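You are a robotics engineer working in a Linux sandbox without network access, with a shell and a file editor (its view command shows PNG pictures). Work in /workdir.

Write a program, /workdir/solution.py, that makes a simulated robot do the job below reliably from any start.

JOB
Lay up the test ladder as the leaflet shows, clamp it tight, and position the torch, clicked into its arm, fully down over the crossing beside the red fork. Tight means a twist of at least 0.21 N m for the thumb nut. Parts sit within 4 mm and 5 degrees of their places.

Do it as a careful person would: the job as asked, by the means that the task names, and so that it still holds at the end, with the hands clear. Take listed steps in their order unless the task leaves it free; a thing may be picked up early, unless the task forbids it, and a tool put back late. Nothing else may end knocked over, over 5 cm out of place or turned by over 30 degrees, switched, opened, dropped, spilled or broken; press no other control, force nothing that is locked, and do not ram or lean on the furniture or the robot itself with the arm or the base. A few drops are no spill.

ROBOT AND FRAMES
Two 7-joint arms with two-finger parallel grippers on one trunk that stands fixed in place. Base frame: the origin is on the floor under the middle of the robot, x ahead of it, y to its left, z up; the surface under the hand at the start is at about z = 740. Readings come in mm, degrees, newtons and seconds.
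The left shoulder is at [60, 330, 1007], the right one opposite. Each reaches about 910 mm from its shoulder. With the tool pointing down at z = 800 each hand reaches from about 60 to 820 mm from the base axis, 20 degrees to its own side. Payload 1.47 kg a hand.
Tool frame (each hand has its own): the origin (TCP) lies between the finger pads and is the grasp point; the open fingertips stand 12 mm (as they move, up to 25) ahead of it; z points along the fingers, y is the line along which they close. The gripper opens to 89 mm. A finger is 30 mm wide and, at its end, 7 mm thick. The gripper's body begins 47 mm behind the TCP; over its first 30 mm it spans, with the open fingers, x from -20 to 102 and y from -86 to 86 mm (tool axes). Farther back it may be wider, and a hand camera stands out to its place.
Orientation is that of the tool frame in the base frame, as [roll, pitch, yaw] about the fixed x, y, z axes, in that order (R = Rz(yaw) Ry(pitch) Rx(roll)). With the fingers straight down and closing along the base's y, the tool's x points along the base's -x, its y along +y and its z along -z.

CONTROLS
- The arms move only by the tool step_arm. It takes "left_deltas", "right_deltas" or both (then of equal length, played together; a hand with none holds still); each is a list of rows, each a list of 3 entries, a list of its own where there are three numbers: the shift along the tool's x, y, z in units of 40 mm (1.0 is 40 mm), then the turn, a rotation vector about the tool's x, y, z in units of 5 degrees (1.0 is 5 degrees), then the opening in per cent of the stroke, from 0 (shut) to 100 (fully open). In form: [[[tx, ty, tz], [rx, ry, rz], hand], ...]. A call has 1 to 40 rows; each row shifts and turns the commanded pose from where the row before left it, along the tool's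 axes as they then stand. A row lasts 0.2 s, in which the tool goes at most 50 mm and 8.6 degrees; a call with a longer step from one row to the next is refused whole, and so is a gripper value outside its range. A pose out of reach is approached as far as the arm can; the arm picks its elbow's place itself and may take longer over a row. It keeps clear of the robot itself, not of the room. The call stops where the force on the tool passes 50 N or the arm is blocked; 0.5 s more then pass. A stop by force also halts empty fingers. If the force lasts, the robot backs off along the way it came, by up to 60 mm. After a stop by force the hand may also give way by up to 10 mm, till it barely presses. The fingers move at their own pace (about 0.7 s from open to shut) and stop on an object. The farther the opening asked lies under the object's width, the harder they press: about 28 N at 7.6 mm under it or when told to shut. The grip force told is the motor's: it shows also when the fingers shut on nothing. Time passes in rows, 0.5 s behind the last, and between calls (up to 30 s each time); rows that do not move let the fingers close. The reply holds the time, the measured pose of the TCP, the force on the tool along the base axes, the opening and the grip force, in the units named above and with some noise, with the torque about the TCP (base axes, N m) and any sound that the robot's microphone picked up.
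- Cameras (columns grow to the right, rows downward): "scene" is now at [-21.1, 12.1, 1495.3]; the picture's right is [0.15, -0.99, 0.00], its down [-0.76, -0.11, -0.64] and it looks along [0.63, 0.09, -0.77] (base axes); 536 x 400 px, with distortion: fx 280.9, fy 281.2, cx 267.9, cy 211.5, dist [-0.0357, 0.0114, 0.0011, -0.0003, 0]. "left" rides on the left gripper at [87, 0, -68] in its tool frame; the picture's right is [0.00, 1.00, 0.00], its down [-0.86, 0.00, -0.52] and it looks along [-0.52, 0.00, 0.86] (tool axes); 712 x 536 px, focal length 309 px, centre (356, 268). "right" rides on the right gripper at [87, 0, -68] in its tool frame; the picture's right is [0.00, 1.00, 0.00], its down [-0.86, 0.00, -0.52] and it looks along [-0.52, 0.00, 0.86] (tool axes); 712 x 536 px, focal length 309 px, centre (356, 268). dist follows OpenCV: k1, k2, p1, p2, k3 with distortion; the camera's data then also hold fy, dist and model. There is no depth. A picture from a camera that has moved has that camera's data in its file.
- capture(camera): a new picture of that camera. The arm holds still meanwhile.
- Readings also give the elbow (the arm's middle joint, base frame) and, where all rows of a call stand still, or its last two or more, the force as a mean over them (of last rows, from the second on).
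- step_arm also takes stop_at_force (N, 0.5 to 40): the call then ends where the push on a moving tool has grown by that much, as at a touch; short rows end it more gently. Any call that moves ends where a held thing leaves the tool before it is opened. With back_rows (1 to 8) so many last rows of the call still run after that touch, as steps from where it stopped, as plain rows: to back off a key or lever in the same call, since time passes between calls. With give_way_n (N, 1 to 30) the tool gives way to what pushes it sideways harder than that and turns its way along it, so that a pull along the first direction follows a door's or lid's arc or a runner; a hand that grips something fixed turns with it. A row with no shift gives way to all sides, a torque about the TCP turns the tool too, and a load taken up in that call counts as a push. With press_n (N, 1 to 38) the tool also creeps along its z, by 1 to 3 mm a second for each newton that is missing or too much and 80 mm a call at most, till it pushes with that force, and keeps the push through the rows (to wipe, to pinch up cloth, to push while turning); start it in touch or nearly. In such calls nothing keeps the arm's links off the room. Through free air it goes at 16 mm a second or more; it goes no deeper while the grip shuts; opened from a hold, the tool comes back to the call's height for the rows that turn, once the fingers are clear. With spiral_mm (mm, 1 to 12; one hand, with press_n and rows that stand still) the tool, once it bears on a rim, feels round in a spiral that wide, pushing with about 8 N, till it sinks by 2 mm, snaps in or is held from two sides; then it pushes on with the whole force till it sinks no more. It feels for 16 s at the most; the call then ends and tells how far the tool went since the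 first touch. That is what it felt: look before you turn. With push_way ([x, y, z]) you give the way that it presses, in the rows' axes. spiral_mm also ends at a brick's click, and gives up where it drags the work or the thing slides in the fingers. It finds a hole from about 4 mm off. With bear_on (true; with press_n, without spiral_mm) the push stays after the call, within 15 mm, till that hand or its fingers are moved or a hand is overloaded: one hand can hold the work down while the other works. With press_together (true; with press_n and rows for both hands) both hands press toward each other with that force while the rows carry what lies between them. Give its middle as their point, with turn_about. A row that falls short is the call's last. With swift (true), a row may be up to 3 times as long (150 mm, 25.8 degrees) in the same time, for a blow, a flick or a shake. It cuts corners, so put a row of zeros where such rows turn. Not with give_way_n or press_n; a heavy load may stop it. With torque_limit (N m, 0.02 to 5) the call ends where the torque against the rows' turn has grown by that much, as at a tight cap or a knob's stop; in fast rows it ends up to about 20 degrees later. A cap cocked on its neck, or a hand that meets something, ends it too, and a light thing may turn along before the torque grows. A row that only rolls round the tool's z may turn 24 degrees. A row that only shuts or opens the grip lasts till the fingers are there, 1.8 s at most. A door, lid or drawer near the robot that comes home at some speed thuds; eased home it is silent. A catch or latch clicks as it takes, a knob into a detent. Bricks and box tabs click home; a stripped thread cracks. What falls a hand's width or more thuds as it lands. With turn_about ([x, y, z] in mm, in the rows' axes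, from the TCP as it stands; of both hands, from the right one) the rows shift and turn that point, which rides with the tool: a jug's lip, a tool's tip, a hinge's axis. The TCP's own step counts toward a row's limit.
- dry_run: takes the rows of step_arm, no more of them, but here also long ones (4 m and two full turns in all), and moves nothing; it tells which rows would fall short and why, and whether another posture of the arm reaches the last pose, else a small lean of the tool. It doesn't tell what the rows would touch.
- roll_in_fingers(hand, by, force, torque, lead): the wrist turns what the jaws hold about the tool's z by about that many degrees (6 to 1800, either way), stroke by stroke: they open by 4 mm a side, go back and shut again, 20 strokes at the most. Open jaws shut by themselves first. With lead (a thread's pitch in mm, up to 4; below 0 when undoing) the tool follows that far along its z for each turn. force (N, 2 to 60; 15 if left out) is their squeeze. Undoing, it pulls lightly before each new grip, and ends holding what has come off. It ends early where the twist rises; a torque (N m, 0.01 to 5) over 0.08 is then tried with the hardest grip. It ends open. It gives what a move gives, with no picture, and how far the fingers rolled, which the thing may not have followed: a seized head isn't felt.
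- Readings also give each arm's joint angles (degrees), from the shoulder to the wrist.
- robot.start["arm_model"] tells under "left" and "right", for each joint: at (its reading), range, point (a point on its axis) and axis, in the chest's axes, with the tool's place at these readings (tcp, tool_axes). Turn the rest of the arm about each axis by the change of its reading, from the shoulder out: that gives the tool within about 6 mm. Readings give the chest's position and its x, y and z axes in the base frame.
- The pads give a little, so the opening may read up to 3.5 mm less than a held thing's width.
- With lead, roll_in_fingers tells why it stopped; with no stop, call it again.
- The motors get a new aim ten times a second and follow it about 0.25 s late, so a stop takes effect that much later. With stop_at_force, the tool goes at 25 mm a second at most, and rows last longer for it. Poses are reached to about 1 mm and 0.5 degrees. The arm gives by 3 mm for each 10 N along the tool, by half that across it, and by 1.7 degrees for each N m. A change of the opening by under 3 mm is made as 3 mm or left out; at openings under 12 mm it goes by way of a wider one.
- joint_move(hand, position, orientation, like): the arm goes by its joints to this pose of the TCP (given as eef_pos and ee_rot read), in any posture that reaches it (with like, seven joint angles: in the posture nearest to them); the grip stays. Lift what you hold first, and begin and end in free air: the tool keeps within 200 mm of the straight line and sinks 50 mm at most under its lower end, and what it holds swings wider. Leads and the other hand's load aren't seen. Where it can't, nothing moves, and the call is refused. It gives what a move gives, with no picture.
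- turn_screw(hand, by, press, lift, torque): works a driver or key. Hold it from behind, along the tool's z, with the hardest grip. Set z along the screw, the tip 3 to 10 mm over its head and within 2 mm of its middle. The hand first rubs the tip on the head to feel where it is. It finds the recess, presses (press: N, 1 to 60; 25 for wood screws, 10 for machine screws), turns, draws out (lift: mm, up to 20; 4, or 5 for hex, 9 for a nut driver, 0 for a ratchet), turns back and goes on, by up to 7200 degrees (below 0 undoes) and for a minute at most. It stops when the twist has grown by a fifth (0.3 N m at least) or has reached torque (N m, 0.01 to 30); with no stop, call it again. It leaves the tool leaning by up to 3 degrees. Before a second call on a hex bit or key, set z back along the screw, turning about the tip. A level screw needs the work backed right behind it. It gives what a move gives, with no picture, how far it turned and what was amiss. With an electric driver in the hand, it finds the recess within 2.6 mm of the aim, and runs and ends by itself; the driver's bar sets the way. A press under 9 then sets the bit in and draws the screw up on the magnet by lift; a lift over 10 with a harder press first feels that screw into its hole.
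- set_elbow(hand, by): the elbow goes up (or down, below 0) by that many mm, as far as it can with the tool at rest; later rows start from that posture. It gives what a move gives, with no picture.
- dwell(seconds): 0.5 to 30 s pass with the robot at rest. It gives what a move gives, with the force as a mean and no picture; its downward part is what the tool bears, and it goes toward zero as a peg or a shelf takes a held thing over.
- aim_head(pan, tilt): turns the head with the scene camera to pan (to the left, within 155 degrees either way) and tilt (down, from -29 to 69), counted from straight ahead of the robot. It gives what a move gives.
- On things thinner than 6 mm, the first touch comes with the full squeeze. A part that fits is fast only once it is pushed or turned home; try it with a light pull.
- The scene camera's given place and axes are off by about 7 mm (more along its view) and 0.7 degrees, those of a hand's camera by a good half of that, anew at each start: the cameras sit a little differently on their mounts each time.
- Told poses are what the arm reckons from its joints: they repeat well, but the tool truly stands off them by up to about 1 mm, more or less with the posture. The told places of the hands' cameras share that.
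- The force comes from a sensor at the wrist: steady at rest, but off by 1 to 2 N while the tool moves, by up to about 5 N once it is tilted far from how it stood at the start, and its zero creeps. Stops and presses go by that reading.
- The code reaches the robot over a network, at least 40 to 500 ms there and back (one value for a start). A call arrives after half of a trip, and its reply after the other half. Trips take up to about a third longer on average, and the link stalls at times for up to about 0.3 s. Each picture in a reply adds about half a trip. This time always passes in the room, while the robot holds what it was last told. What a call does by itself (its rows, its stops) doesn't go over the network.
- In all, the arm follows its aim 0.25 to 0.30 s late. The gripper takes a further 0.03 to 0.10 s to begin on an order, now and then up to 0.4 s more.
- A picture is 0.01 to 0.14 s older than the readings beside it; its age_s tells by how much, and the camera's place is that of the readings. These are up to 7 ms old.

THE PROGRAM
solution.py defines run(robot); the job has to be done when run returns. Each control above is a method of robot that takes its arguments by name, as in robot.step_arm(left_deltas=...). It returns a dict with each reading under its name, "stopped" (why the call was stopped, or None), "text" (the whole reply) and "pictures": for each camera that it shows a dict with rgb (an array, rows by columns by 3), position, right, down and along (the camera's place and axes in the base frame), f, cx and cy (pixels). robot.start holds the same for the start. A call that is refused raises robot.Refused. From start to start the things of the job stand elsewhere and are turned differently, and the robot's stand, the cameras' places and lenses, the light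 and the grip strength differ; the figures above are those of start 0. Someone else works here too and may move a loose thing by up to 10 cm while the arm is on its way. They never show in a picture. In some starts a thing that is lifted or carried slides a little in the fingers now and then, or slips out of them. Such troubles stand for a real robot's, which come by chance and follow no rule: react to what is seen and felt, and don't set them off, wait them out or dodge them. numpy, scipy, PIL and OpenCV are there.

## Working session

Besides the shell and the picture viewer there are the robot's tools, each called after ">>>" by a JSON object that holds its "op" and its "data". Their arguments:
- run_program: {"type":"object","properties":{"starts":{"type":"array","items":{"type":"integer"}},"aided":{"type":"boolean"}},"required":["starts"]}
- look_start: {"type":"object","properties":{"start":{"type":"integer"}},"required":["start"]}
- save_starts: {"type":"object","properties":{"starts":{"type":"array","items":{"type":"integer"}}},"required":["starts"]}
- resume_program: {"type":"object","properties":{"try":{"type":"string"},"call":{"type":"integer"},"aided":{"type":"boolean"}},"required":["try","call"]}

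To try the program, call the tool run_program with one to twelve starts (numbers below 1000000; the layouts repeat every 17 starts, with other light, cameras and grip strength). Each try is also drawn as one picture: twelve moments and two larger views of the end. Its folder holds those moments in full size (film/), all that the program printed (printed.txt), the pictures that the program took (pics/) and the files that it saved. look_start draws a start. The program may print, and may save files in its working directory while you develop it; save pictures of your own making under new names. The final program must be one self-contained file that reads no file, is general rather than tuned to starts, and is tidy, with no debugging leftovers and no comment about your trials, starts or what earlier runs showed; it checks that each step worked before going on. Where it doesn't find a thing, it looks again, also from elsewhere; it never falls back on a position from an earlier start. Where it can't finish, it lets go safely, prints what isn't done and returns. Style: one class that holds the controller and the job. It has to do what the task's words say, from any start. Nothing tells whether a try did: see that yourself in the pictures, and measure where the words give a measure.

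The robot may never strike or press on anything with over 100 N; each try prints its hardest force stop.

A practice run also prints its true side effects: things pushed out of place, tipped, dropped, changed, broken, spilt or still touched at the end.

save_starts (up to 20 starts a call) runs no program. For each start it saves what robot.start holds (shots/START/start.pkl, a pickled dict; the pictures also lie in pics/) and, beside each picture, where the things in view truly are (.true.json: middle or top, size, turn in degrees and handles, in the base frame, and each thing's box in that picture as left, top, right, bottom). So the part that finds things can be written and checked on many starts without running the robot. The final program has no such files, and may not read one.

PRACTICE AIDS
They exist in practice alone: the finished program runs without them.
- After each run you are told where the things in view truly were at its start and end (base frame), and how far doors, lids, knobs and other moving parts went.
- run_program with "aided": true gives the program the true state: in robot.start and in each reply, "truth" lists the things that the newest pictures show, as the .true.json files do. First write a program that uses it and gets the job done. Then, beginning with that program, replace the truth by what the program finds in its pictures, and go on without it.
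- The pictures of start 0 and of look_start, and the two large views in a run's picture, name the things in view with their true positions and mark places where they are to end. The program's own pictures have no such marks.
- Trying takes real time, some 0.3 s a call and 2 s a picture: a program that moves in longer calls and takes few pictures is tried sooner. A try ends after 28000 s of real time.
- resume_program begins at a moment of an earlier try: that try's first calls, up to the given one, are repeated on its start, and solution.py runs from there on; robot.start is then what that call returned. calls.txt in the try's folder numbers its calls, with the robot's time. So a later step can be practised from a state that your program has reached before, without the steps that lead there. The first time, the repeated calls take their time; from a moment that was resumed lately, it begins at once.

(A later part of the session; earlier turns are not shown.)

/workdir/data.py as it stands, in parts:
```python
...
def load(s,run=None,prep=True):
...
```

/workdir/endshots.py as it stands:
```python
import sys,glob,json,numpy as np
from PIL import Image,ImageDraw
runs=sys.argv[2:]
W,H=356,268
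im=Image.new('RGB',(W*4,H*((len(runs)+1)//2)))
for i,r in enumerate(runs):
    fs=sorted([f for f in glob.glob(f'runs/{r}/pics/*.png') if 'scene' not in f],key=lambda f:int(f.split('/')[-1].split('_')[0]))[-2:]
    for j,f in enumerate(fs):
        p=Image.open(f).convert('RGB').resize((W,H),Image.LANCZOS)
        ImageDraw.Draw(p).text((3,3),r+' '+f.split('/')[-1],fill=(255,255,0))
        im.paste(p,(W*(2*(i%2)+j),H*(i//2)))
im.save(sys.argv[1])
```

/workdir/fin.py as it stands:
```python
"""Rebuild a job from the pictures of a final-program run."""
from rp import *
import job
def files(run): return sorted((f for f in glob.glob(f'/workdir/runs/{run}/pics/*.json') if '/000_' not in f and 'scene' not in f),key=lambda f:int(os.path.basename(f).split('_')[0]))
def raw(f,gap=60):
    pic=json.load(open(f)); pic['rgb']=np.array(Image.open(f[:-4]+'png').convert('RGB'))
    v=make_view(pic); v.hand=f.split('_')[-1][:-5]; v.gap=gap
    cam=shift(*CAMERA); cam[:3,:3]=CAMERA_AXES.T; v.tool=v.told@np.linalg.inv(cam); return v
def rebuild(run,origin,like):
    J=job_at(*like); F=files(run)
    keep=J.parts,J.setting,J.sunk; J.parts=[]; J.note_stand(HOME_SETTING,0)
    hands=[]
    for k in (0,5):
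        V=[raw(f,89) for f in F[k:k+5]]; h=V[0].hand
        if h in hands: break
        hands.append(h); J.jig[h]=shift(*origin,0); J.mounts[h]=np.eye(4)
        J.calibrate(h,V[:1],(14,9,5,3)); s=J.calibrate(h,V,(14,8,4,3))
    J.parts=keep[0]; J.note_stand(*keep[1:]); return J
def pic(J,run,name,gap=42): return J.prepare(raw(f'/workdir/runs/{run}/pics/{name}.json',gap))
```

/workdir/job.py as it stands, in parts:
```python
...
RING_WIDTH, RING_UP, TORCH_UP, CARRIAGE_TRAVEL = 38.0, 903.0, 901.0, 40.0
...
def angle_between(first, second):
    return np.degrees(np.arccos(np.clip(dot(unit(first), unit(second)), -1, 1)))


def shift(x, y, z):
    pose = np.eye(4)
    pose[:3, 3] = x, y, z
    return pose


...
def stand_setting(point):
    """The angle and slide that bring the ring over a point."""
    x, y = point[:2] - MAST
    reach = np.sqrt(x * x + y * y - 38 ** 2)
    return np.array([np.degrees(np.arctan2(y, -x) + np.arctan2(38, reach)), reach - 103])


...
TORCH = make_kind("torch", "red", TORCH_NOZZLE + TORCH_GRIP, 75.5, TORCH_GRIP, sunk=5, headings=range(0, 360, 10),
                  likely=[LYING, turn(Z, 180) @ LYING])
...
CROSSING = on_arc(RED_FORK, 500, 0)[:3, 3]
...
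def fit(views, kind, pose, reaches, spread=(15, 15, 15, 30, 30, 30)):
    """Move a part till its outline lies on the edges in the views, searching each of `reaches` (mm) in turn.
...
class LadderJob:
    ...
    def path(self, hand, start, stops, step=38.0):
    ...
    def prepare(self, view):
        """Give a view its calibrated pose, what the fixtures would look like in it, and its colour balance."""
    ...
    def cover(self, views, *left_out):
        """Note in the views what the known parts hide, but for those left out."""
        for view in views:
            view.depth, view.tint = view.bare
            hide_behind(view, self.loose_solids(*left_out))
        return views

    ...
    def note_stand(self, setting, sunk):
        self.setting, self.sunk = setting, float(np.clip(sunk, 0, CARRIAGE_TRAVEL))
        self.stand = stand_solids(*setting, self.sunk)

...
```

>>> {"op": "run_program", "data": {"starts": [224,225,226,227,228,229,232,234,235,236,237,249]}}

```text
start 224: the program ran to its end; ended at 1462 s after 703 calls; force stops 0; side effects: none; picture: runs/045_start224/film.png
truly, at the start (base frame, mm): locating pin middle [605.0, 459.0, 758.0], turned -123.0 degrees; locating pin middle [669.0, 675.0, 763.0], turned -57.0 degrees; locating pin middle [650.0, 356.0, 763.0], turned -100.0 degrees; locating pin middle [597.0, 598.0, 763.0], turned -54.0 degrees; long curved bar middle [490.0, 965.0, 759.0], turned 0.0 degrees; short curved bar middle [429.0, 1047.0, 747.0], turned -170.0 degrees; ladder rung middle [322.0, 265.0, 752.0], turned -6.0 degrees; ladder rung middle [379.0, 146.0, 756.0], turned 3.0 degrees; ladder rung middle [412.0, 147.0, 756.0], turned -4.0 degrees; ladder rung middle [447.0, 158.0, 756.0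], turned 3.0 degrees; ladder rung middle [491.0, 155.0, 756.0], turned -3.0 degrees; ladder rung middle [527.0, 155.0, 756.0], turned -4.0 degrees; ladder rung middle [685.0, 242.0, 744.0], turned -32.0 degrees; clamp strap middle [490.0, 846.0, 757.0], turned 0.0 degrees; thumb nut middle [472.0, 544.0, 768.0], turned 123.0 degrees; thumb nut middle [522.0, 640.0, 768.0], turned 53.0 degrees
truly, at the end (base frame, mm): locating pin middle [494.0, 464.0, 767.0], turned 161.0 degrees; locating pin middle [436.0, 479.0, 767.0], turned -52.0 degrees; long curved bar middle [509.0, 580.0, 767.0], turned -90.0 degrees; short curved bar middle [422.0, 580.0, 767.0], turned -91.0 degrees; ladder rung middle [459.0, 708.0, 778.0], turned -74.0 degrees; ladder rung middle [459.0, 452.0, 778.0], turned 74.0 degrees; ladder rung middle [470.0, 493.0, 778.0], turned 79.0 degrees; ladder rung middle [477.0, 624.0, 778.0], turned 95.0 degrees; ladder rung middle [479.0, 580.0, 778.0], turned 90.0 degrees; ladder rung middle [477.0, 536.0, 778.0], turned 84.0 degrees; ladder rung middle [470.0, 667.0, 778.0], turned 101.0 degrees; clamp strap middle [463.0, 580.0, 787.0], turned -90.0 degrees; thumb nut middle [448.0, 417.0, 800.0], turned 83.0 degrees; thumb nut middle [448.0, 743.0, 800.0], turned 63.0 degrees; tacking torch middle [515.0, 485.0, 862.0], turned -81.0 degrees; short spacer bar middle [480.0, -481.0, 757.0], turned 0.0 degrees
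Setback: the left hand was stopped: stopped in row 7 (left hand): the held thing left the tool; the commanded pose is now the measured one
The job is done.

start 225: the program ran to its end; ended at 1276 s after 568 calls; force stops 0; side effects: none; picture: runs/045_start225/film.png
truly, at the start (base frame, mm): locating pin middle [673.0, 574.0, 763.0], turned 43.0 degrees; locating pin middle [600.0, 164.0, 763.0], turned 84.0 degrees; locating pin middle [315.0, 132.0, 747.0], turned 91.0 degrees; locating pin middle [460.0, 349.0, 763.0], turned -115.0 degrees; long curved bar middle [490.0, 515.0, 759.0], turned 0.0 degrees; short curved bar middle [490.0, 458.0, 759.0], turned 0.0 degrees; ladder rung middle [336.0, -286.0, 756.0], turned 6.0 degrees; ladder rung middle [370.0, -274.0, 756.0], turned 2.0 degrees; ladder rung middle [411.0, -300.0, 756.0], turned -7.0 degrees; ladder rung middle [449.0, -282.0, 756.0], turned 2.0 degrees; ladder rung middle [481.0, -258.0, 756.0], turned -2.0 degrees; ladder rung middle [643.0, -272.0, 744.0], turned -26.0 degrees; ladder rung middle [529.0, -302.0, 756.0], turned 5.0 degrees; clamp strap middle [490.0, 396.0, 757.0], turned 0.0 degrees; thumb nut middle [475.0, 114.0, 768.0], turned 104.0 degrees; thumb nut middle [401.0, -36.0, 768.0], turned 136.0 degrees
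truly, at the end (base frame, mm): locating pin middle [436.0, 29.0, 767.0], turned -77.0 degrees; locating pin middle [436.0, 231.0, 767.0], turned 61.0 degrees; locating pin middle [494.0, 15.0, 767.0], turned -119.0 degrees; locating pin middle [494.0, 245.0, 767.0], turned -45.0 degrees; long curved bar middle [508.0, 131.0, 767.0], turned -90.0 degrees; short curved bar middle [422.0, 131.0, 767.0], turned -90.0 degrees; ladder rung middle [470.0, 43.0, 778.0], turned 79.0 degrees; ladder rung middle [477.0, 174.0, 778.0], turned 95.0 degrees; ladder rung middle [479.0, 130.0, 778.0], turned 90.0 degrees; ladder rung middle [471.0, 217.0, 778.0], turned 101.0 degrees; ladder rung middle [460.0, 260.0, 778.0], turned 106.0 degrees; ladder rung middle [461.0, 1.0, 778.0], turned 73.0 degrees; ladder rung middle [477.0, 86.0, 778.0], turned 85.0 degrees; clamp strap middle [463.0, 131.0, 787.0], turned -90.0 degrees; thumb nut middle [448.0, -33.0, 800.0], turned 112.0 degrees; thumb nut middle [448.0, 293.0, 800.0], turned -140.0 degrees
The job is done.

start 226: the program ran to its end; ended at 1253 s after 565 calls; force stops 0; side effects: none; picture: runs/045_start226/film.png
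truly, at the start (base frame, mm): locating pin middle [400.0, 350.0, 763.0], turned -169.0 degrees; locating pin middle [595.0, 346.0, 763.0], turned -165.0 degrees; locating pin middle [614.0, 22.0, 763.0], turned -180.0 degrees; locating pin middle [542.0, 224.0, 763.0], turned -91.0 degrees; long curved bar middle [456.0, 578.0, 756.0], turned -165.0 degrees; short curved bar middle [440.0, 458.0, 759.0], turned 0.0 degrees; ladder rung middle [273.0, -277.0, 756.0], turned -9.0 degrees; ladder rung middle [326.0, -259.0, 756.0], turned 3.0 degrees; ladder rung middle [359.0, -305.0, 756.0], turned 1.0 degrees; ladder rung middle [397.0, -204.0, 753.0], turned 4.0 degrees; ladder rung middle [547.0, -275.0, 744.0], turned -7.0 degrees; ladder rung middle [455.0, -289.0, 756.0], turned -20.0 degrees; ladder rung middle [606.0, -243.0, 744.0], turned 20.0 degrees; clamp strap middle [440.0, 396.0, 757.0], turned 0.0 degrees; thumb nut middle [271.0, 76.0, 748.0], turned 68.0 degrees; thumb nut middle [386.0, 246.0, 768.0], turned -112.0 degrees
truly, at the end (base frame, mm): locating pin middle [386.0, 231.0, 767.0], turned 154.0 degrees; locating pin middle [444.0, 15.0, 767.0], turned 95.0 degrees; locating pin middle [386.0, 29.0, 767.0], turned 138.0 degrees; long curved bar middle [459.0, 129.0, 767.0], turned -90.0 degrees; short curved bar middle [372.0, 131.0, 767.0], turned -90.0 degrees; ladder rung middle [420.0, 42.0, 778.0], turned 79.0 degrees; ladder rung middle [420.0, 216.0, 778.0], turned 101.0 degrees; ladder rung middle [410.0, 0.0, 778.0], turned 74.0 degrees; ladder rung middle [409.0, 260.0, 778.0], turned 106.0 degrees; ladder rung middle [426.0, 86.0, 778.0], turned 85.0 degrees; ladder rung middle [428.0, 130.0, 778.0], turned 90.0 degrees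; ladder rung middle [426.0, 173.0, 778.0], turned 96.0 degrees; clamp strap middle [413.0, 131.0, 787.0], turned -90.0 degrees; thumb nut middle [398.0, 293.0, 800.0], turned 76.0 degrees; thumb nut middle [398.0, -33.0, 800.0], turned -39.0 degrees; tacking torch middle [464.0, 34.0, 862.0], turned -128.0 degrees
The job is done.

start 227: the program ran to its end; ended at 2862 s after 1143 calls; force stops 0; side effects: none; picture: runs/045_start227/film.png
truly, at the start (base frame, mm): locating pin middle [719.0, 369.0, 763.0], turned -41.0 degrees; locating pin middle [655.0, 10.0, 758.0], turned -22.0 degrees; locating pin middle [648.0, 335.0, 763.0], turned 81.0 degrees; locating pin middle [500.0, 426.0, 747.0], turned 2.0 degrees; long curved bar middle [540.0, 565.0, 759.0], turned 0.0 degrees; short curved bar middle [540.0, 508.0, 759.0], turned 0.0 degrees; ladder rung middle [373.0, -135.0, 752.0], turned 4.0 degrees; ladder rung middle [406.0, -216.0, 756.0], turned -1.0 degrees; ladder rung middle [460.0, -219.0, 756.0], turned 4.0 degrees; ladder rung middle [498.0, -129.0, 751.0], turned 1.0 degrees; ladder rung middle [531.0, -243.0, 756.0], turned -3.0 degrees; ladder rung middle [580.0, -247.0, 756.0], turned -1.0 degrees; ladder rung middle [723.0, -210.0, 744.0], turned -5.0 degrees; clamp strap middle [540.0, 446.0, 757.0], turned 0.0 degrees; thumb nut middle [542.0, 45.0, 768.0], turned 73.0 degrees; thumb nut middle [426.0, 191.0, 768.0], turned 166.0 degrees
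truly, at the end (base frame, mm): locating pin middle [544.0, 65.0, 767.0], turned -31.0 degrees; locating pin middle [486.0, 78.0, 767.0], turned -130.0 degrees; long curved bar middle [558.0, 179.0, 767.0], turned -90.0 degrees; short curved bar middle [471.0, 179.0, 767.0], turned -90.0 degrees; ladder rung middle [519.0, 266.0, 778.0], turned 101.0 degrees; ladder rung middle [527.0, 179.0, 778.0], turned 90.0 degrees; ladder rung middle [526.0, 223.0, 778.0], turned 95.0 degrees; ladder rung middle [508.0, 309.0, 778.0], turned -32.0 degrees; ladder rung middle [526.0, 137.0, 778.0], turned 84.0 degrees; ladder rung middle [518.0, 93.0, 778.0], turned 79.0 degrees; ladder rung middle [509.0, 50.0, 778.0], turned 73.0 degrees; clamp strap middle [513.0, 180.0, 787.0], turned 90.0 degrees; thumb nut middle [498.0, 17.0, 800.0], turned 11.0 degrees; thumb nut middle [498.0, 343.0, 800.0], turned 162.0 degrees; tacking torch middle [564.0, 85.0, 862.0], turned -114.0 degrees; jig carriage middle [584.0, -83.0, 857.0], slid to 40.0 (shut 0.0, open 40.0)
truly, parts that move: jig mast turns from 0 (shut) to 110 (open) degrees: 0 at the start, 0 to 83.5 on the way, 0.5 at the end; jig carriage slides from 0 (shut) to 40 (open) mm: -0 at the start, -0 to 40 on the way, 40 at the end; jig arm slides from 0 (shut) to 100 (open) mm: 0 at the start, 0 to 49.7 on the way, 5.8 at the end
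Setback: the right hand was stopped: stopped in row 4 (right hand): the held thing left the tool; the commanded pose is now the measured one
Setback: a pin would not go into its seat
Setback: the right hand was stopped: stopped in row 4 (right hand): the held thing left the tool; the commanded pose is now the measured one
Setback: the left hand was stopped: stopped in row 11 (left hand): the held thing left the tool; the commanded pose is now the measured one
Setback: the left hand was stopped: stopped in row 1 (left hand): the held thing left the tool; the commanded pose is now the measured one
Setback: a grip missed
Setback: a strap cannot be moved
Setback: a strap cannot be moved
Setback: a strap cannot be moved
Setback: a strap cannot be moved
Setback: a strap cannot be moved
Setback: a strap cannot be moved
The job is done.

start 228: the program ran to its end; ended at 1595 s after 731 calls; force stops 0; side effects: none; picture: runs/045_start228/film.png
truly, at the start (base frame, mm): locating pin middle [555.0, 308.0, 758.0], turned -122.0 degrees; locating pin middle [664.0, 8.0, 763.0], turned 178.0 degrees; locating pin middle [595.0, -157.0, 763.0], turned 175.0 degrees; locating pin middle [275.0, 123.0, 763.0], turned -82.0 degrees; long curved bar middle [430.0, 532.0, 759.0], turned -175.0 degrees; short curved bar middle [440.0, 458.0, 759.0], turned 0.0 degrees; ladder rung middle [279.0, -259.0, 756.0], turned -8.0 degrees; ladder rung middle [325.0, -290.0, 756.0], turned -4.0 degrees; ladder rung middle [366.0, -264.0, 756.0], turned -5.0 degrees; ladder rung middle [398.0, -264.0, 756.0], turned -1.0 degrees; ladder rung middle [436.0, -288.0, 756.0], turned 4.0 degrees; ladder rung middle [476.0, -297.0, 756.0], turned 5.0 degrees;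 ladder rung middle [561.0, -276.0, 744.0], turned -10.0 degrees; clamp strap middle [440.0, 396.0, 757.0], turned 0.0 degrees; thumb nut middle [395.0, 7.0, 768.0], turned 46.0 degrees; thumb nut middle [375.0, 79.0, 768.0], turned -143.0 degrees
truly, at the end (base frame, mm): locating pin middle [386.0, 29.0, 767.0], turned 123.0 degrees; locating pin middle [386.0, 230.0, 767.0], turned -75.0 degrees; locating pin middle [444.0, 15.0, 767.0], turned 140.0 degrees; locating pin middle [444.0, 245.0, 767.0], turned 159.0 degrees; long curved bar middle [458.0, 129.0, 767.0], turned -89.0 degrees; short curved bar middle [371.0, 130.0, 767.0], turned -90.0 degrees; ladder rung middle [426.0, 173.0, 778.0], turned 95.0 degrees; ladder rung middle [409.0, 1.0, 778.0], turned 74.0 degrees; ladder rung middle [418.0, 217.0, 778.0], turned 142.0 degrees; ladder rung middle [410.0, 260.0, 778.0], turned 106.0 degrees; ladder rung middle [429.0, 131.0, 778.0], turned 90.0 degrees; ladder rung middle [426.0, 87.0, 778.0], turned 84.0 degrees; ladder rung middle [421.0, 44.0, 778.0], turned 79.0 degrees; clamp strap middle [413.0, 130.0, 787.0], turned -90.0 degrees; thumb nut middle [398.0, -33.0, 800.0], turned -78.0 degrees; thumb nut middle [398.0, 293.0, 800.0], turned -155.0 degrees
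Setback: a pin would not go into its seat
Setback: the right hand was stopped: stopped in row 6 (right hand): the held thing left the tool; the commanded pose is now the measured one
Setback: the left hand was stopped: stopped in row 6 (left hand): the held thing left the tool; the commanded pose is now the measured one
Setback: the right hand was stopped: stopped in row 5 (right hand): the held thing left the tool; the commanded pose is now the measured one
Setback: the left hand was stopped: stopped in row 14 (left hand): the held thing left the tool; the commanded pose is now the measured one
The job is done.

start 229: the program ran to its end; ended at 1357 s after 588 calls; force stops 0; side effects: none; picture: runs/045_start229/film.png
truly, at the start (base frame, mm): locating pin middle [600.0, 17.0, 763.0], turned 33.0 degrees; locating pin middle [649.0, -233.0, 763.0], turned 124.0 degrees; locating pin middle [669.0, -22.0, 763.0], turned -120.0 degrees; locating pin middle [635.0, 75.0, 765.0], turned -90.0 degrees; long curved bar middle [523.0, 465.0, 754.0], turned -178.0 degrees; short curved bar middle [490.0, 358.0, 759.0], turned 0.0 degrees; ladder rung middle [341.0, -394.0, 756.0], turned 1.0 degrees; ladder rung middle [372.0, -373.0, 756.0], turned 1.0 degrees; ladder rung middle [412.0, -382.0, 756.0], turned 8.0 degrees; ladder rung middle [453.0, -390.0, 756.0], turned 0.0 degrees; ladder rung middle [494.0, -377.0, 756.0], turned -1.0 degrees; ladder rung middle [533.0, -383.0, 756.0], turned 1.0 degrees; ladder rung middle [664.0, -390.0, 744.0], turned 23.0 degrees; clamp strap middle [490.0, 297.0, 757.0], turned 0.0 degrees; thumb nut middle [498.0, 19.0, 768.0], turned 71.0 degrees; thumb nut middle [709.0, -178.0, 748.0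], turned -82.0 degrees
truly, at the end (base frame, mm): locating pin middle [436.0, 132.0, 767.0], turned 74.0 degrees; locating pin middle [494.0, 146.0, 767.0], turned -152.0 degrees; long curved bar middle [508.0, 30.0, 767.0], turned -90.0 degrees; short curved bar middle [421.0, 31.0, 767.0], turned -90.0 degrees; ladder rung middle [478.0, 30.0, 778.0], turned 90.0 degrees; ladder rung middle [471.0, 118.0, 778.0], turned 101.0 degrees; ladder rung middle [459.0, -99.0, 778.0], turned 73.0 degrees; ladder rung middle [469.0, -56.0, 778.0], turned 79.0 degrees; ladder rung middle [460.0, 160.0, 778.0], turned 107.0 degrees; ladder rung middle [476.0, 74.0, 778.0], turned 95.0 degrees; ladder rung middle [476.0, -13.0, 778.0], turned 84.0 degrees; clamp strap middle [463.0, 29.0, 787.0], turned -90.0 degrees; thumb nut middle [448.0, -133.0, 800.0], turned 126.0 degrees; thumb nut middle [448.0, 193.0, 800.0], turned -72.0 degrees; tacking torch middle [513.0, -65.0, 862.0], turned -74.0 degrees; jig carriage middle [534.0, -233.0, 857.0], slid to 40.0 (shut 0.0, open 40.0)
truly, parts that move: jig carriage slides from 0 (shut) to 40 (open) mm: 40 at the start, 40 to 40 on the way, 40 at the end
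The job is done.

start 232: the program ran to its end; ended at 1601 s after 673 calls; force stops 0; side effects: none; picture: runs/045_start232/film.png
truly, at the start (base frame, mm): locating pin middle [524.0, 373.0, 747.0], turned -5.0 degrees; locating pin middle [695.0, 140.0, 763.0], turned -23.0 degrees; locating pin middle [777.0, 202.0, 763.0], turned 107.0 degrees; locating pin middle [702.0, 324.0, 763.0], turned -121.0 degrees; long curved bar middle [651.0, 596.0, 747.0], turned -174.0 degrees; short curved bar middle [590.0, 458.0, 759.0], turned 0.0 degrees; ladder rung middle [420.0, -281.0, 756.0], turned 2.0 degrees; ladder rung middle [459.0, -286.0, 756.0], turned -2.0 degrees; ladder rung middle [497.0, -259.0, 756.0], turned 6.0 degrees; ladder rung middle [549.0, -258.0, 756.0], turned -6.0 degrees; ladder rung middle [593.0, -282.0, 756.0], turned 1.0 degrees; ladder rung middle [702.0, -291.0, 744.0], turned -10.0 degrees; ladder rung middle [656.0, -298.0, 756.0], turned 0.0 degrees; clamp strap middle [590.0, 398.0, 757.0], turned -1.0 degrees; thumb nut middle [567.0, 61.0, 768.0], turned 166.0 degrees; thumb nut middle [712.0, -86.0, 753.0], turned 74.0 degrees
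truly, at the end (base frame, mm): locating pin middle [594.0, 14.0, 767.0], turned -62.0 degrees; locating pin middle [536.0, 231.0, 767.0], turned -26.0 degrees; locating pin middle [536.0, 28.0, 767.0], turned 122.0 degrees; locating pin middle [594.0, 245.0, 767.0], turned -105.0 degrees; long curved bar middle [608.0, 131.0, 767.0], turned -90.0 degrees; short curved bar middle [522.0, 128.0, 767.0], turned -90.0 degrees; ladder rung middle [569.0, 44.0, 778.0], turned 79.0 degrees; ladder rung middle [577.0, 131.0, 778.0], turned 90.0 degrees; ladder rung middle [568.0, 217.0, 778.0], turned -79.0 degrees; ladder rung middle [559.0, 259.0, 778.0], turned -74.0 degrees; ladder rung middle [575.0, 173.0, 778.0], turned 95.0 degrees; ladder rung middle [559.0, 1.0, 778.0], turned 73.0 degrees; ladder rung middle [576.0, 86.0, 778.0], turned 84.0 degrees; clamp strap middle [563.0, 129.0, 787.0], turned -90.0 degrees; thumb nut middle [548.0, 293.0, 800.0], turned -178.0 degrees; thumb nut middle [548.0, -33.0, 800.0], turned -32.0 degrees
truly, parts that move: jig mast turns from 0 (shut) to 110 (open) degrees: 0 at the start, 0 to 0 on the way, 0 at the end; jig arm slides from 0 (shut) to 100 (open) mm: 0 at the start, 0 to 0 on the way, 0 at the end; jig carriage slides from 0 (shut) to 40 (open) mm: -0 at the start, -0 to -0 on the way, -0 at the end
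The job is done.

start 234: the program ran to its end; ended at 1733 s after 719 calls; force stops 0; side effects: none; picture: runs/045_start234/film.png
truly, at the start (base frame, mm): locating pin middle [632.0, 346.0, 763.0], turned 85.0 degrees; locating pin middle [640.0, -27.0, 763.0], turned 133.0 degrees; locating pin middle [656.0, -115.0, 763.0], turned 113.0 degrees; locating pin middle [285.0, 180.0, 763.0], turned -80.0 degrees; long curved bar middle [440.0, 515.0, 759.0], turned 0.0 degrees; short curved bar middle [441.0, 616.0, 747.0], turned 165.0 degrees; ladder rung middle [269.0, -209.0, 753.0], turned -8.0 degrees; ladder rung middle [325.0, -301.0, 756.0], turned -3.0 degrees; ladder rung middle [369.0, -287.0, 756.0], turned 2.0 degrees; ladder rung middle [396.0, -278.0, 756.0], turned 0.0 degrees; ladder rung middle [420.0, -252.0, 756.0], turned 1.0 degrees; ladder rung middle [556.0, -302.0, 744.0], turned 3.0 degrees; ladder rung middle [599.0, -235.0, 744.0], turned -4.0 degrees; clamp strap middle [440.0, 396.0, 757.0], turned 0.0 degrees; thumb nut middle [572.0, -95.0, 748.0], turned -106.0 degrees; thumb nut middle [673.0, -70.0, 748.0], turned 15.0 degrees
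truly, at the end (base frame, mm): locating pin middle [386.0, 230.0, 767.0], turned -172.0 degrees; locating pin middle [386.0, 29.0, 767.0], turned 114.0 degrees; locating pin middle [444.0, 14.0, 767.0], turned -180.0 degrees; locating pin middle [445.0, 245.0, 767.0], turned 151.0 degrees; long curved bar middle [459.0, 130.0, 767.0], turned -90.0 degrees; short curved bar middle [372.0, 131.0, 767.0], turned -90.0 degrees; ladder rung middle [409.0, 259.0, 778.0], turned 106.0 degrees; ladder rung middle [420.0, 44.0, 778.0], turned 79.0 degrees; ladder rung middle [427.0, 87.0, 778.0], turned 84.0 degrees; ladder rung middle [427.0, 130.0, 778.0], turned 90.0 degrees; ladder rung middle [420.0, 217.0, 778.0], turned 101.0 degrees; ladder rung middle [411.0, 1.0, 778.0], turned 73.0 degrees; ladder rung middle [427.0, 174.0, 778.0], turned 95.0 degrees; clamp strap middle [413.0, 129.0, 787.0], turned -90.0 degrees; thumb nut middle [398.0, -33.0, 800.0], turned -115.0 degrees; thumb nut middle [398.0, 293.0, 800.0], turned -55.0 degrees
The job is done.

start 235: the program ran to its end; ended at 1500 s after 595 calls; force stops 0; side effects: none; picture: runs/045_start235/film.png
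truly, at the start (base frame, mm): locating pin middle [655.0, 246.0, 758.0], turned 22.0 degrees; locating pin middle [381.0, 321.0, 763.0], turned 70.0 degrees; locating pin middle [739.0, 274.0, 763.0], turned -167.0 degrees; locating pin middle [750.0, 53.0, 763.0], turned 138.0 degrees; long curved bar middle [617.0, 618.0, 756.0], turned 178.0 degrees; short curved bar middle [490.0, 555.0, 759.0], turned -180.0 degrees; ladder rung middle [372.0, -183.0, 756.0], turned -13.0 degrees; ladder rung middle [428.0, -108.0, 753.0], turned 0.0 degrees; ladder rung middle [459.0, -93.0, 752.0], turned -1.0 degrees; ladder rung middle [499.0, -177.0, 756.0], turned -5.0 degrees; ladder rung middle [535.0, -173.0, 756.0], turned 0.0 degrees; ladder rung middle [572.0, -178.0, 756.0], turned 0.0 degrees; ladder rung middle [741.0, -89.0, 744.0], turned -3.0 degrees; clamp strap middle [540.0, 497.0, 757.0], turned 0.0 degrees; thumb nut middle [577.0, 190.0, 768.0], turned -157.0 degrees; thumb nut middle [619.0, 478.0, 748.0], turned -76.0 degrees
truly, at the end (base frame, mm): locating pin middle [485.0, 129.0, 767.0], turned 118.0 degrees; locating pin middle [544.0, 115.0, 767.0], turned 133.0 degrees; long curved bar middle [558.0, 230.0, 767.0], turned -90.0 degrees; short curved bar middle [471.0, 231.0, 767.0], turned -90.0 degrees; ladder rung middle [510.0, 101.0, 778.0], turned 73.0 degrees; ladder rung middle [520.0, 317.0, 778.0], turned 101.0 degrees; ladder rung middle [510.0, 360.0, 778.0], turned 106.0 degrees; ladder rung middle [527.0, 187.0, 778.0], turned 84.0 degrees; ladder rung middle [529.0, 229.0, 778.0], turned 90.0 degrees; ladder rung middle [521.0, 144.0, 778.0], turned 79.0 degrees; ladder rung middle [526.0, 274.0, 778.0], turned -85.0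 degrees; clamp strap middle [513.0, 230.0, 787.0], turned -90.0 degrees; thumb nut middle [498.0, 393.0, 800.0], turned -126.0 degrees; thumb nut middle [498.0, 67.0, 800.0], turned -79.0 degrees; tacking torch middle [563.0, 135.0, 862.0], turned -88.0 degrees
truly, parts that move: jig mast turns from 0 (shut) to 110 (open) degrees: 0 at the start, 0 to 0 on the way, 0 at the end; jig arm slides from 0 (shut) to 100 (open) mm: 0 at the start, 0 to 0 on the way, 0 at the end; jig carriage slides from 0 (shut) to 40 (open) mm: -0 at the start, -0 to -0 on the way, -0 at the end
The job is done.

start 236: the program ran to its end; ended at 1636 s after 659 calls; force stops 0; side effects: none; picture: runs/045_start236/film.png
truly, at the start (base frame, mm): locating pin middle [567.0, 297.0, 763.0], turned 76.0 degrees; locating pin middle [694.0, 16.0, 763.0], turned 46.0 degrees; locating pin middle [704.0, 286.0, 763.0], turned -176.0 degrees; locating pin middle [419.0, 112.0, 763.0], turned 107.0 degrees; long curved bar middle [590.0, 465.0, 759.0], turned 0.0 degrees; short curved bar middle [540.0, 546.0, 747.0], turned -171.0 degrees; ladder rung middle [425.0, -354.0, 756.0], turned 5.0 degrees; ladder rung middle [460.0, -352.0, 756.0], turned 1.0 degrees; ladder rung middle [510.0, -257.0, 753.0], turned -1.0 degrees; ladder rung middle [545.0, -334.0, 756.0], turned 4.0 degrees; ladder rung middle [590.0, -323.0, 756.0], turned 6.0 degrees; ladder rung middle [755.0, -252.0, 744.0], turned -19.0 degrees; ladder rung middle [661.0, -331.0, 756.0], turned -3.0 degrees; clamp strap middle [591.0, 370.0, 757.0], turned 0.0 degrees; thumb nut middle [640.0, 105.0, 768.0], turned -105.0 degrees; thumb nut middle [591.0, -44.0, 768.0], turned -96.0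 degrees
truly, at the end (base frame, mm): locating pin middle [536.0, -21.0, 767.0], turned -135.0 degrees; locating pin middle [594.0, -36.0, 767.0], turned -16.0 degrees; locating pin middle [594.0, 196.0, 767.0], turned -170.0 degrees; locating pin middle [536.0, 181.0, 767.0], turned 98.0 degrees; long curved bar middle [609.0, 80.0, 767.0], turned -90.0 degrees; short curved bar middle [521.0, 81.0, 767.0], turned -90.0 degrees; ladder rung middle [571.0, -7.0, 778.0], turned 79.0 degrees; ladder rung middle [577.0, 37.0, 778.0], turned -96.0 degrees; ladder rung middle [559.0, 210.0, 778.0], turned 106.0 degrees; ladder rung middle [579.0, 80.0, 778.0], turned 90.0 degrees; ladder rung middle [577.0, 124.0, 778.0], turned 96.0 degrees; ladder rung middle [570.0, 167.0, 778.0], turned -79.0 degrees; ladder rung middle [560.0, -50.0, 778.0], turned 74.0 degrees; clamp strap middle [563.0, 80.0, 787.0], turned -90.0 degrees; thumb nut middle [548.0, -83.0, 800.0], turned -39.0 degrees; thumb nut middle [548.0, 243.0, 800.0], turned -67.0 degrees
truly, parts that move: jig mast turns from 0 (shut) to 110 (open) degrees: 0 at the start, 0 to 0 on the way, 0 at the end; jig arm slides from 0 (shut) to 100 (open) mm: 0 at the start, 0 to 0 on the way, 0 at the end; jig carriage slides from 0 (shut) to 40 (open) mm: -0 at the start, -0 to -0 on the way, -0 at the end
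Setback: the left hand was stopped: stopped in row 4 (left hand): the held thing left the tool; the commanded pose is now the measured one
Setback: the left hand was stopped: stopped in row 5 (left hand): the held thing left the tool; the commanded pose is now the measured one
The job is done.

start 237: the program ran to its end; ended at 1328 s after 589 calls; force stops 0; side effects: none; picture: runs/045_start237/film.png
truly, at the start (base frame, mm): locating pin middle [648.0, 216.0, 763.0], turned -42.0 degrees; locating pin middle [668.0, 438.0, 763.0], turned 1.0 degrees; locating pin middle [655.0, 318.0, 763.0], turned 60.0 degrees; locating pin middle [298.0, 322.0, 763.0], turned 136.0 degrees; long curved bar middle [450.0, 788.0, 753.0], turned -160.0 degrees; short curved bar middle [440.0, 658.0, 759.0], turned 0.0 degrees; ladder rung middle [245.0, -105.0, 744.0], turned -180.0 degrees; ladder rung middle [322.0, -73.0, 756.0], turned -4.0 degrees; ladder rung middle [359.0, -4.0, 753.0], turned -1.0 degrees; ladder rung middle [408.0, -100.0, 756.0], turned -1.0 degrees; ladder rung middle [439.0, -12.0, 754.0], turned 3.0 degrees; ladder rung middle [472.0, -85.0, 756.0], turned -7.0 degrees; ladder rung middle [582.0, -7.0, 744.0], turned 2.0 degrees; clamp strap middle [440.0, 597.0, 757.0], turned 0.0 degrees; thumb nut middle [465.0, 317.0, 768.0], turned -114.0 degrees; thumb nut middle [458.0, -17.0, 754.0], turned 133.0 degrees
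truly, at the end (base frame, mm): locating pin middle [386.0, 229.0, 767.0], turned -136.0 degrees; locating pin middle [386.0, 431.0, 767.0], turned -74.0 degrees; locating pin middle [444.0, 214.0, 767.0], turned -38.0 degrees; long curved bar middle [459.0, 330.0, 767.0], turned -90.0 degrees; short curved bar middle [372.0, 330.0, 767.0], turned -90.0 degrees; ladder rung middle [409.0, 202.0, 778.0], turned -107.0 degrees; ladder rung middle [428.0, 330.0, 778.0], turned 90.0 degrees; ladder rung middle [410.0, 459.0, 778.0], turned 106.0 degrees; ladder rung middle [419.0, 244.0, 778.0], turned 79.0 degrees; ladder rung middle [419.0, 417.0, 778.0], turned 101.0 degrees; ladder rung middle [427.0, 287.0, 778.0], turned 85.0 degrees; ladder rung middle [426.0, 374.0, 778.0], turned 95.0 degrees; clamp strap middle [412.0, 330.0, 787.0], turned -90.0 degrees; thumb nut middle [398.0, 493.0, 800.0], turned -68.0 degrees; thumb nut middle [398.0, 167.0, 800.0], turned 118.0 degrees; tacking torch middle [464.0, 233.0, 862.0], turned -82.0 degrees
truly, parts that move: jig mast turns from 0 (shut) to 110 (open) degrees: 0 at the start, 0 to 0 on the way, 0 at the end; jig carriage slides from 0 (shut) to 40 (open) mm: -0 at the start, -0 to -0 on the way, -0 at the end; jig arm slides from 0 (shut) to 100 (open) mm: 0 at the start, 0 to 0 on the way, 0 at the end
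The job is done.

start 249: the program ran to its end; ended at 1420 s after 656 calls; force stops 0; side effects: none; picture: runs/045_start249/film.png
truly, at the start (base frame, mm): locating pin middle [524.0, 373.0, 747.0], turned -5.0 degrees; locating pin middle [695.0, 140.0, 763.0], turned -23.0 degrees; locating pin middle [777.0, 202.0, 763.0], turned 107.0 degrees; locating pin middle [702.0, 324.0, 763.0], turned -121.0 degrees; long curved bar middle [651.0, 596.0, 747.0], turned -174.0 degrees; short curved bar middle [590.0, 458.0, 759.0], turned 0.0 degrees; ladder rung middle [420.0, -281.0, 756.0], turned 2.0 degrees; ladder rung middle [459.0, -286.0, 756.0], turned -2.0 degrees; ladder rung middle [497.0, -259.0, 756.0], turned 6.0 degrees; ladder rung middle [549.0, -258.0, 756.0], turned -6.0 degrees; ladder rung middle [593.0, -282.0, 756.0], turned 1.0 degrees; ladder rung middle [702.0, -291.0, 744.0], turned -10.0 degrees; ladder rung middle [656.0, -298.0, 756.0], turned 0.0 degrees; clamp strap middle [590.0, 398.0, 757.0], turned -1.0 degrees; thumb nut middle [567.0, 61.0, 768.0], turned 166.0 degrees; thumb nut middle [712.0, -86.0, 753.0], turned 74.0 degrees
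truly, at the end (base frame, mm): locating pin middle [594.0, 14.0, 767.0], turned -70.0 degrees; locating pin middle [536.0, 231.0, 767.0], turned -28.0 degrees; locating pin middle [536.0, 29.0, 767.0], turned 111.0 degrees; locating pin middle [594.0, 244.0, 767.0], turned -104.0 degrees; long curved bar middle [608.0, 131.0, 767.0], turned -90.0 degrees; short curved bar middle [521.0, 130.0, 767.0], turned -90.0 degrees; ladder rung middle [569.0, 43.0, 778.0], turned 79.0 degrees; ladder rung middle [578.0, 131.0, 778.0], turned 90.0 degrees; ladder rung middle [570.0, 217.0, 778.0], turned -79.0 degrees; ladder rung middle [558.0, 259.0, 778.0], turned -74.0 degrees; ladder rung middle [577.0, 173.0, 778.0], turned 95.0 degrees; ladder rung middle [559.0, 0.0, 778.0], turned 73.0 degrees; ladder rung middle [575.0, 86.0, 778.0], turned 84.0 degrees; clamp strap middle [563.0, 130.0, 787.0], turned -90.0 degrees; thumb nut middle [548.0, 293.0, 800.0], turned 177.0 degrees; thumb nut middle [548.0, -33.0, 800.0], turned -72.0 degrees
The job is done.
```

```bash
cd /workdir && python3 endshots.py /tmp/x.png 045_start225 045_start228 045_start232 045_start234 045_start236 045_start249 045_start227 045_start224
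cat > ladshots.py <<'E'
"""For each run, the latest hand picture that shows the whole ladder from high up, cropped."""
import sys,glob,json,os,numpy as np
from PIL import Image,ImageDraw
O={224:(494,580),225:(494,130),226:(444,130),227:(544,180),228:(444,130),229:(494,30),232:(594,130),234:(444,130),235:(544,230),236:(594,80),237:(444,330),249:(594,130)}
import cv2
S=[int(s) for s in sys.argv[2:]]; W,H=700,330
im=Image.new('RGB',(W*2,H*((len(S)+1)//2)))
for i,s in enumerate(S):
    o=np.array([*O[s],0.]); fs=sorted((f for f in glob.glob(f'runs/045_start{s}/pics/*.json') if 'scene' not in f),key=lambda f:int(os.path.basename(f).split('_')[0]))[-14:]
    v,u=np.mgrid[:H,:W]; P=np.stack([70-v*0.6,210-u*0.6,np.full(u.shape,775.)],-1)+o
    best=None
    for f in fs:
        d=json.load(open(f)); q=(P-d['position'])@np.array([d['right'],d['down'],d['along']]).T
        uv=q[...,:2]/q[...,2:]*d['f']+(d['cx'],d['cy']); ok=((uv[...,0]>0)&(uv[...,0]<712)&(uv[...,1]>0)&(uv[...,1]<330)&(q[...,2]>0)).mean()
        sc=ok-np.linalg.norm(np.array(d['position'])-o-(-20,0,775))/2500
        if not best or sc>best[0]: best=sc,f,uv
    a=cv2.remap(np.array(Image.open(best[1][:-4]+'png').convert('RGB')),best[2][...,0].astype('f4'),best[2][...,1].astype('f4'),cv2.INTER_CUBIC)
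    p=Image.fromarray(a); ImageDraw.Draw(p).text((3,3),f'{s} {os.path.basename(best[1])}',fill=(255,255,0)); im.paste(p,(W*(i%2),H*(i//2)))
im.save(sys.argv[1])
E
python3 ladshots.py /tmp/l.png 224 226 227 228 229 235 237
```

```text
(no output)
```

View /tmp/x.png

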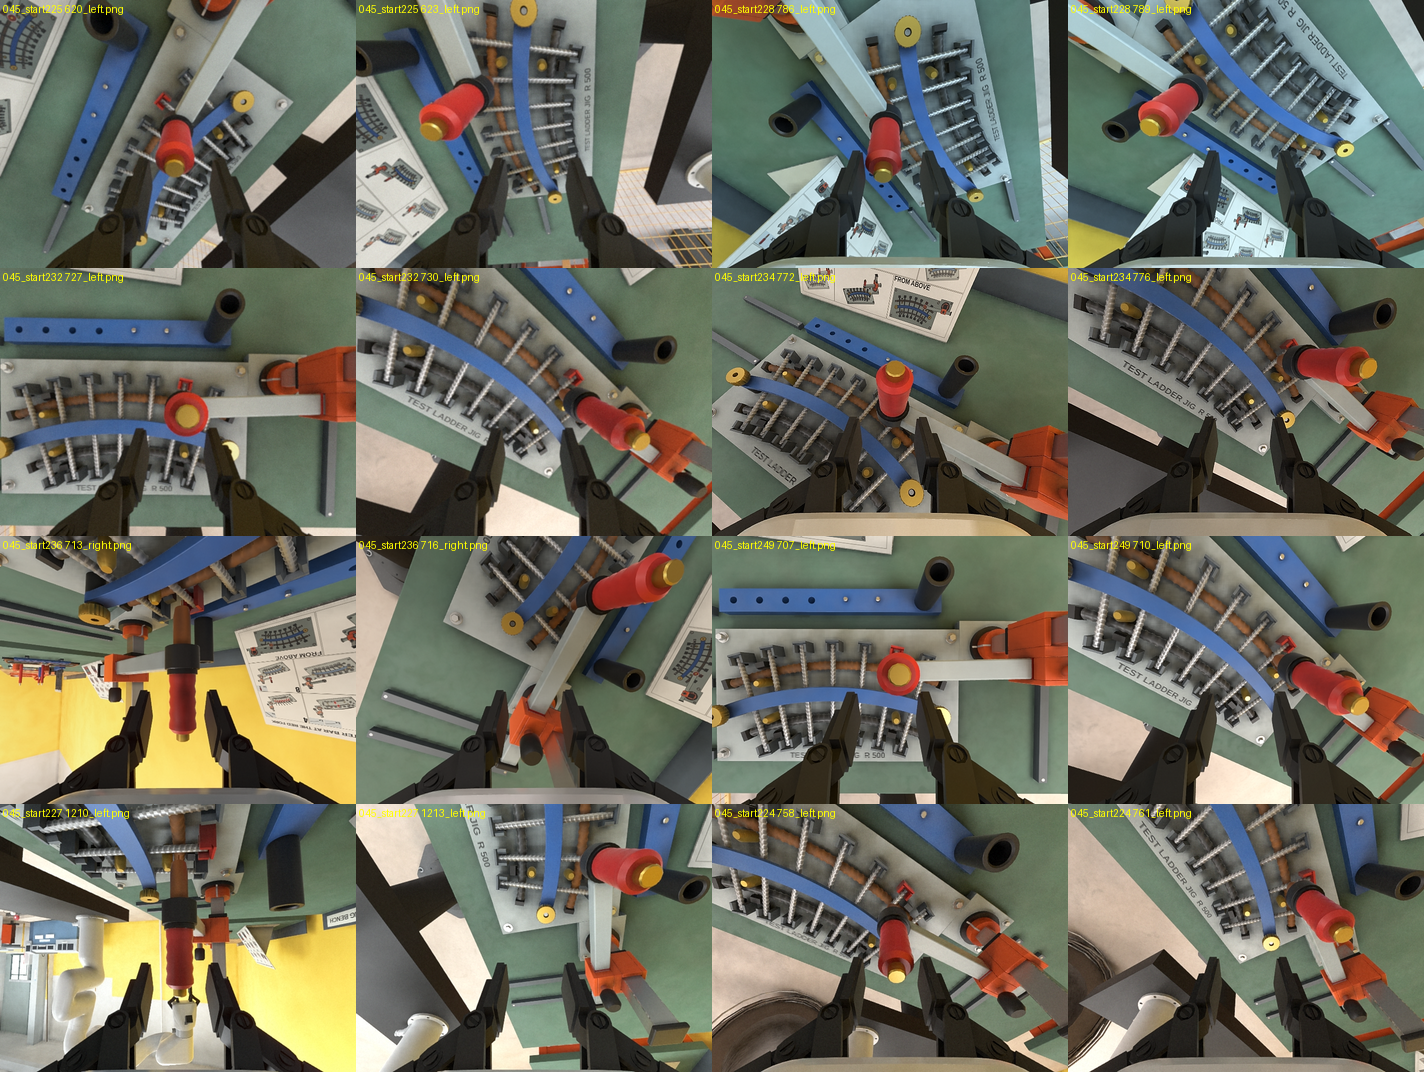

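View /tmp/l.png

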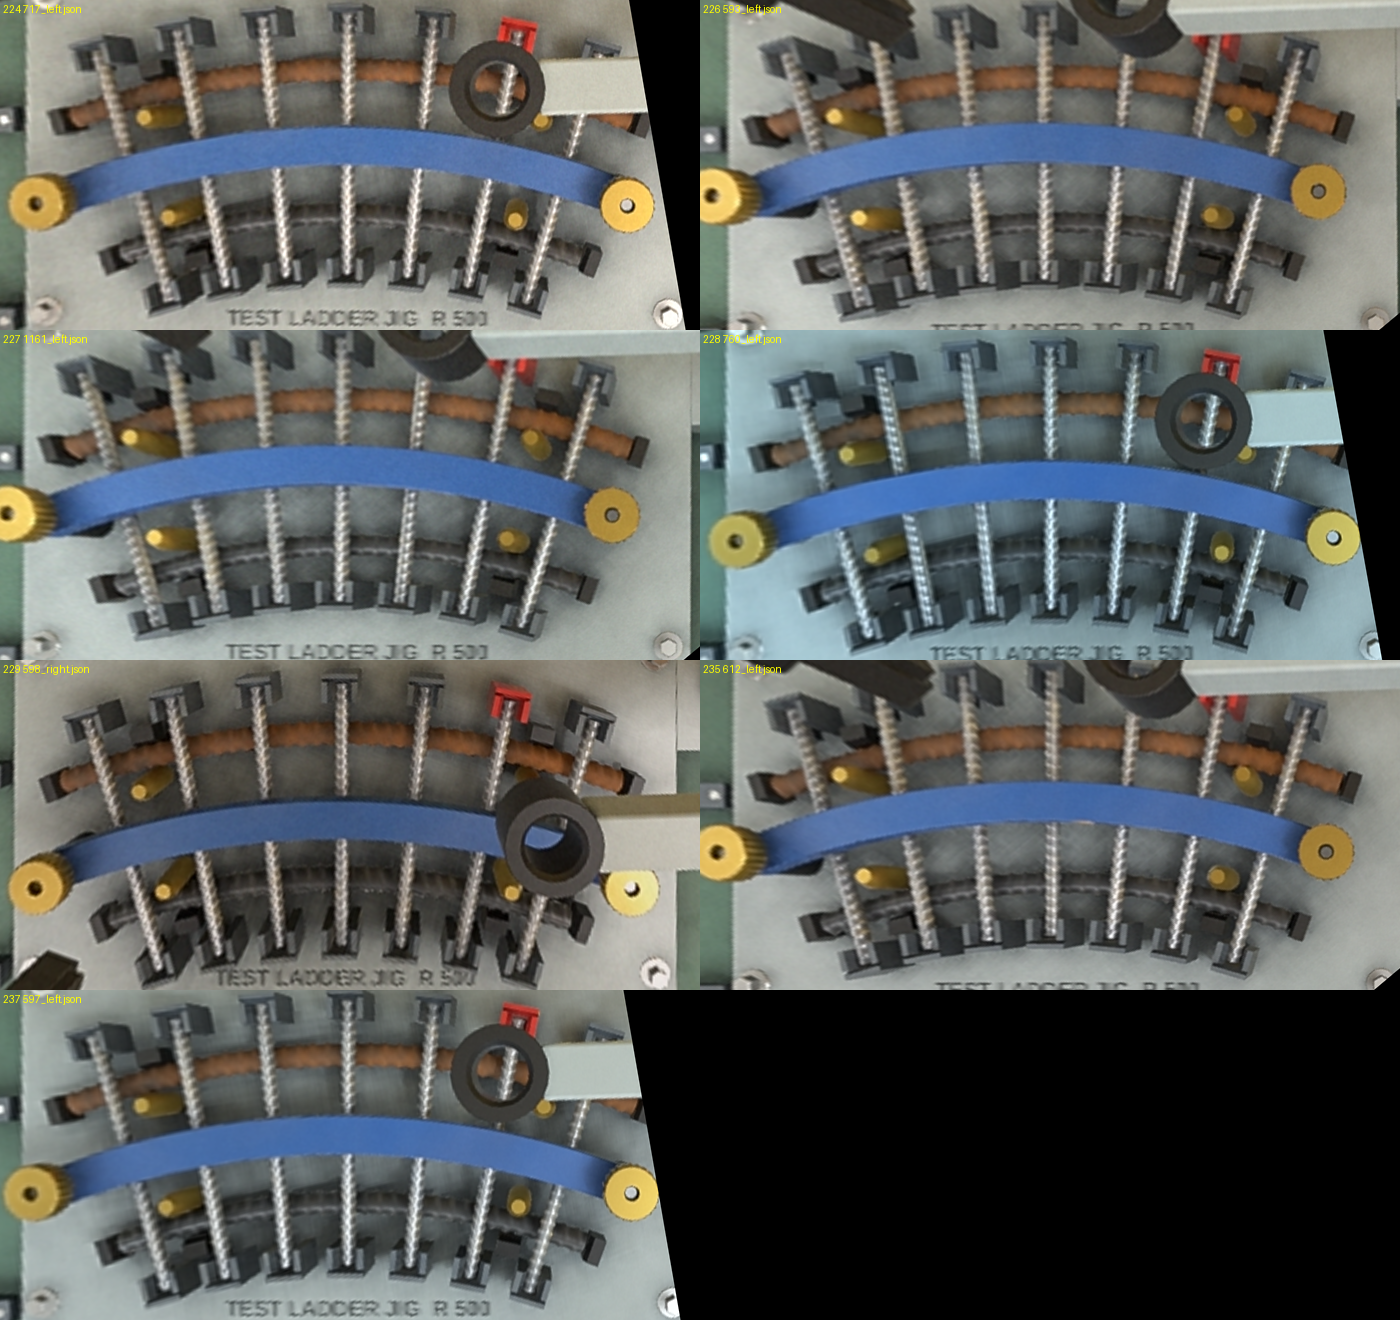

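```bash
cd /workdir && cat > t53.py <<'E'
from fin import *
O={224:(494.3,580),225:(494,130),226:(444,130),227:(544,180),228:(444,130),229:(494,30),232:(594,130),234:(444.3,130),235:(544,230),236:(594,80),237:(444,330),249:(594,130)}
listed={224,226,227,229,235,237}
for s,o in O.items():
    run=f'045_start{s}'; J=rebuild(run,o,('041_start147',617)); J.parts=[p for p in J.parts if p.seat is not None]
    J.note_stand(stand_setting(CROSSING),40)
    V=J.cover([J.prepare(raw(f,44)) for f in files(run)[-2:]])
    pose=shift(*CROSSING[:2],TORCH_UP-CARRIAGE_TRAVEL)
    out=[]
    for d in ((3,-3,5),(-3,3,-4)):
        p,sc=fit(V,TORCH,shift(*d)@pose,(12,8,5,3,2,1.5)); out.append((R(p[:3,3]-pose[:3,3]),round(float(angle_between(p[:3,2],Z)),1),round(float(sc),2)))
    print(s,'listed' if s in listed else '      ',*out,flush=True)
E
timeout 500 python3 t53.py; cmp job.py solution.py && echo same; cmp runs/045_start249/solution.py solution.py && echo "same as tried"; grep -n "open(\|import \|print(\|#.*\(start [0-9]\|trial\|run [0-9]\)" solution.py; grep -c "^class " solution.py; grep -n "^class \|NUT_TORQUE" solution.py; sed -n 1,14p solution.py; cat runs/045_*/printed.txt | sed 's/stopped in row [0-9]*//; s/left\|right//g' | sort | uniq -c
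```

```text
224 listed ([1.2, 1.1, 0.3], 0.3, 0.79) ([1.3, 1.1, 0.3], 0.3, 0.8)
225        ([0.3, -1.1, -0.3], 0.2, 0.83) ([0.3, -1.1, -0.3], 0.2, 0.83)
226 listed ([0.1, -0.8, -0.0], 0.2, 0.82) ([0.1, -0.8, -0.0], 0.2, 0.81)
227 listed ([-1.2, 0.9, 2.9], 0.7, 0.56) ([-1.1, 1.0, 2.8], 0.7, 0.57)
228        ([-1.7, -0.4, 0.7], 0.2, 0.83) ([-1.7, -0.4, 0.7], 0.3, 0.82)
229 listed ([-0.3, 0.8, -0.4], 0.2, 0.81) ([-0.3, 0.7, -0.5], 0.2, 0.81)
232        ([-1.6, 1.1, 0.1], 0.3, 0.82) ([-1.6, 1.2, 0.1], 0.2, 0.82)
234        ([0.8, 1.0, 0.5], 0.4, 0.79) ([0.9, 0.9, 0.5], 0.3, 0.81)
235 listed ([-0.1, 0.9, 0.4], 0.4, 0.76) ([-0.0, 1.0, 0.3], 0.5, 0.76)
236        ([0.6, -0.7, 1.1], 1.2, 0.57) ([0.6, -0.7, 0.8], 0.9, 0.56)
237 listed ([-0.0, -1.2, -0.3], 0.6, 0.76) ([-0.0, -1.2, -0.4], 0.6, 0.76)
249        ([2.0, -1.7, 0.5], 1.1, 0.85) ([2.0, -1.7, 0.4], 1.1, 0.87)
same
same as tried
10:from contextlib import suppress
11:from itertools import chain, islice, product, zip_longest
12:from types import SimpleNamespace as Record
14:import cv2
15:import numpy as np
16:from scipy.optimize import differential_evolution, least_squares
17:from scipy.spatial import cKDTree
18:from scipy.spatial.transform import Rotation
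2178:            print("Setback:", trouble)
2194:        print("Not done: " + "; ".join(self.undone()) if self.undone() else "The job is done.")
1
33:THREAD_PITCH, THREAD_LENGTH, NUT_TORQUE = 1.25, 7.5, 0.3
876:class LadderJob:
2015:            stopped = self.call("roll_in_fingers", hand=hand, by=1800, lead=THREAD_PITCH, torque=NUT_TORQUE)
"""Lay up the test ladder in its jig, clamp it, and set the torch over the marked crossing.

Lengths are in mm, angles in degrees, poses are 4x4 matrices. Unless a name says otherwise they
are in the jig frame: its origin lies under the middle of the two outer pin holes, x points from
the inner forks to the outer ones, and z is the height over the floor.

The hand cameras are first calibrated on the jig. Parts are found by colour and measured by fitting
their outlines to several pictures; grasps and paths are chosen against a solid model of the bench.
"""
from contextlib import suppress
from itertools import chain, islice, product, zip_longest
from types import SimpleNamespace as Record

import cv2
      1 Setback: a grip missed
      2 Setback: a pin would not go into its seat
      6 Setback: a strap cannot be moved
     11 Setback: the  hand was stopped:  ( hand): the held thing  the tool; the commanded pose is now the measured one
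     12 The job is done.
```

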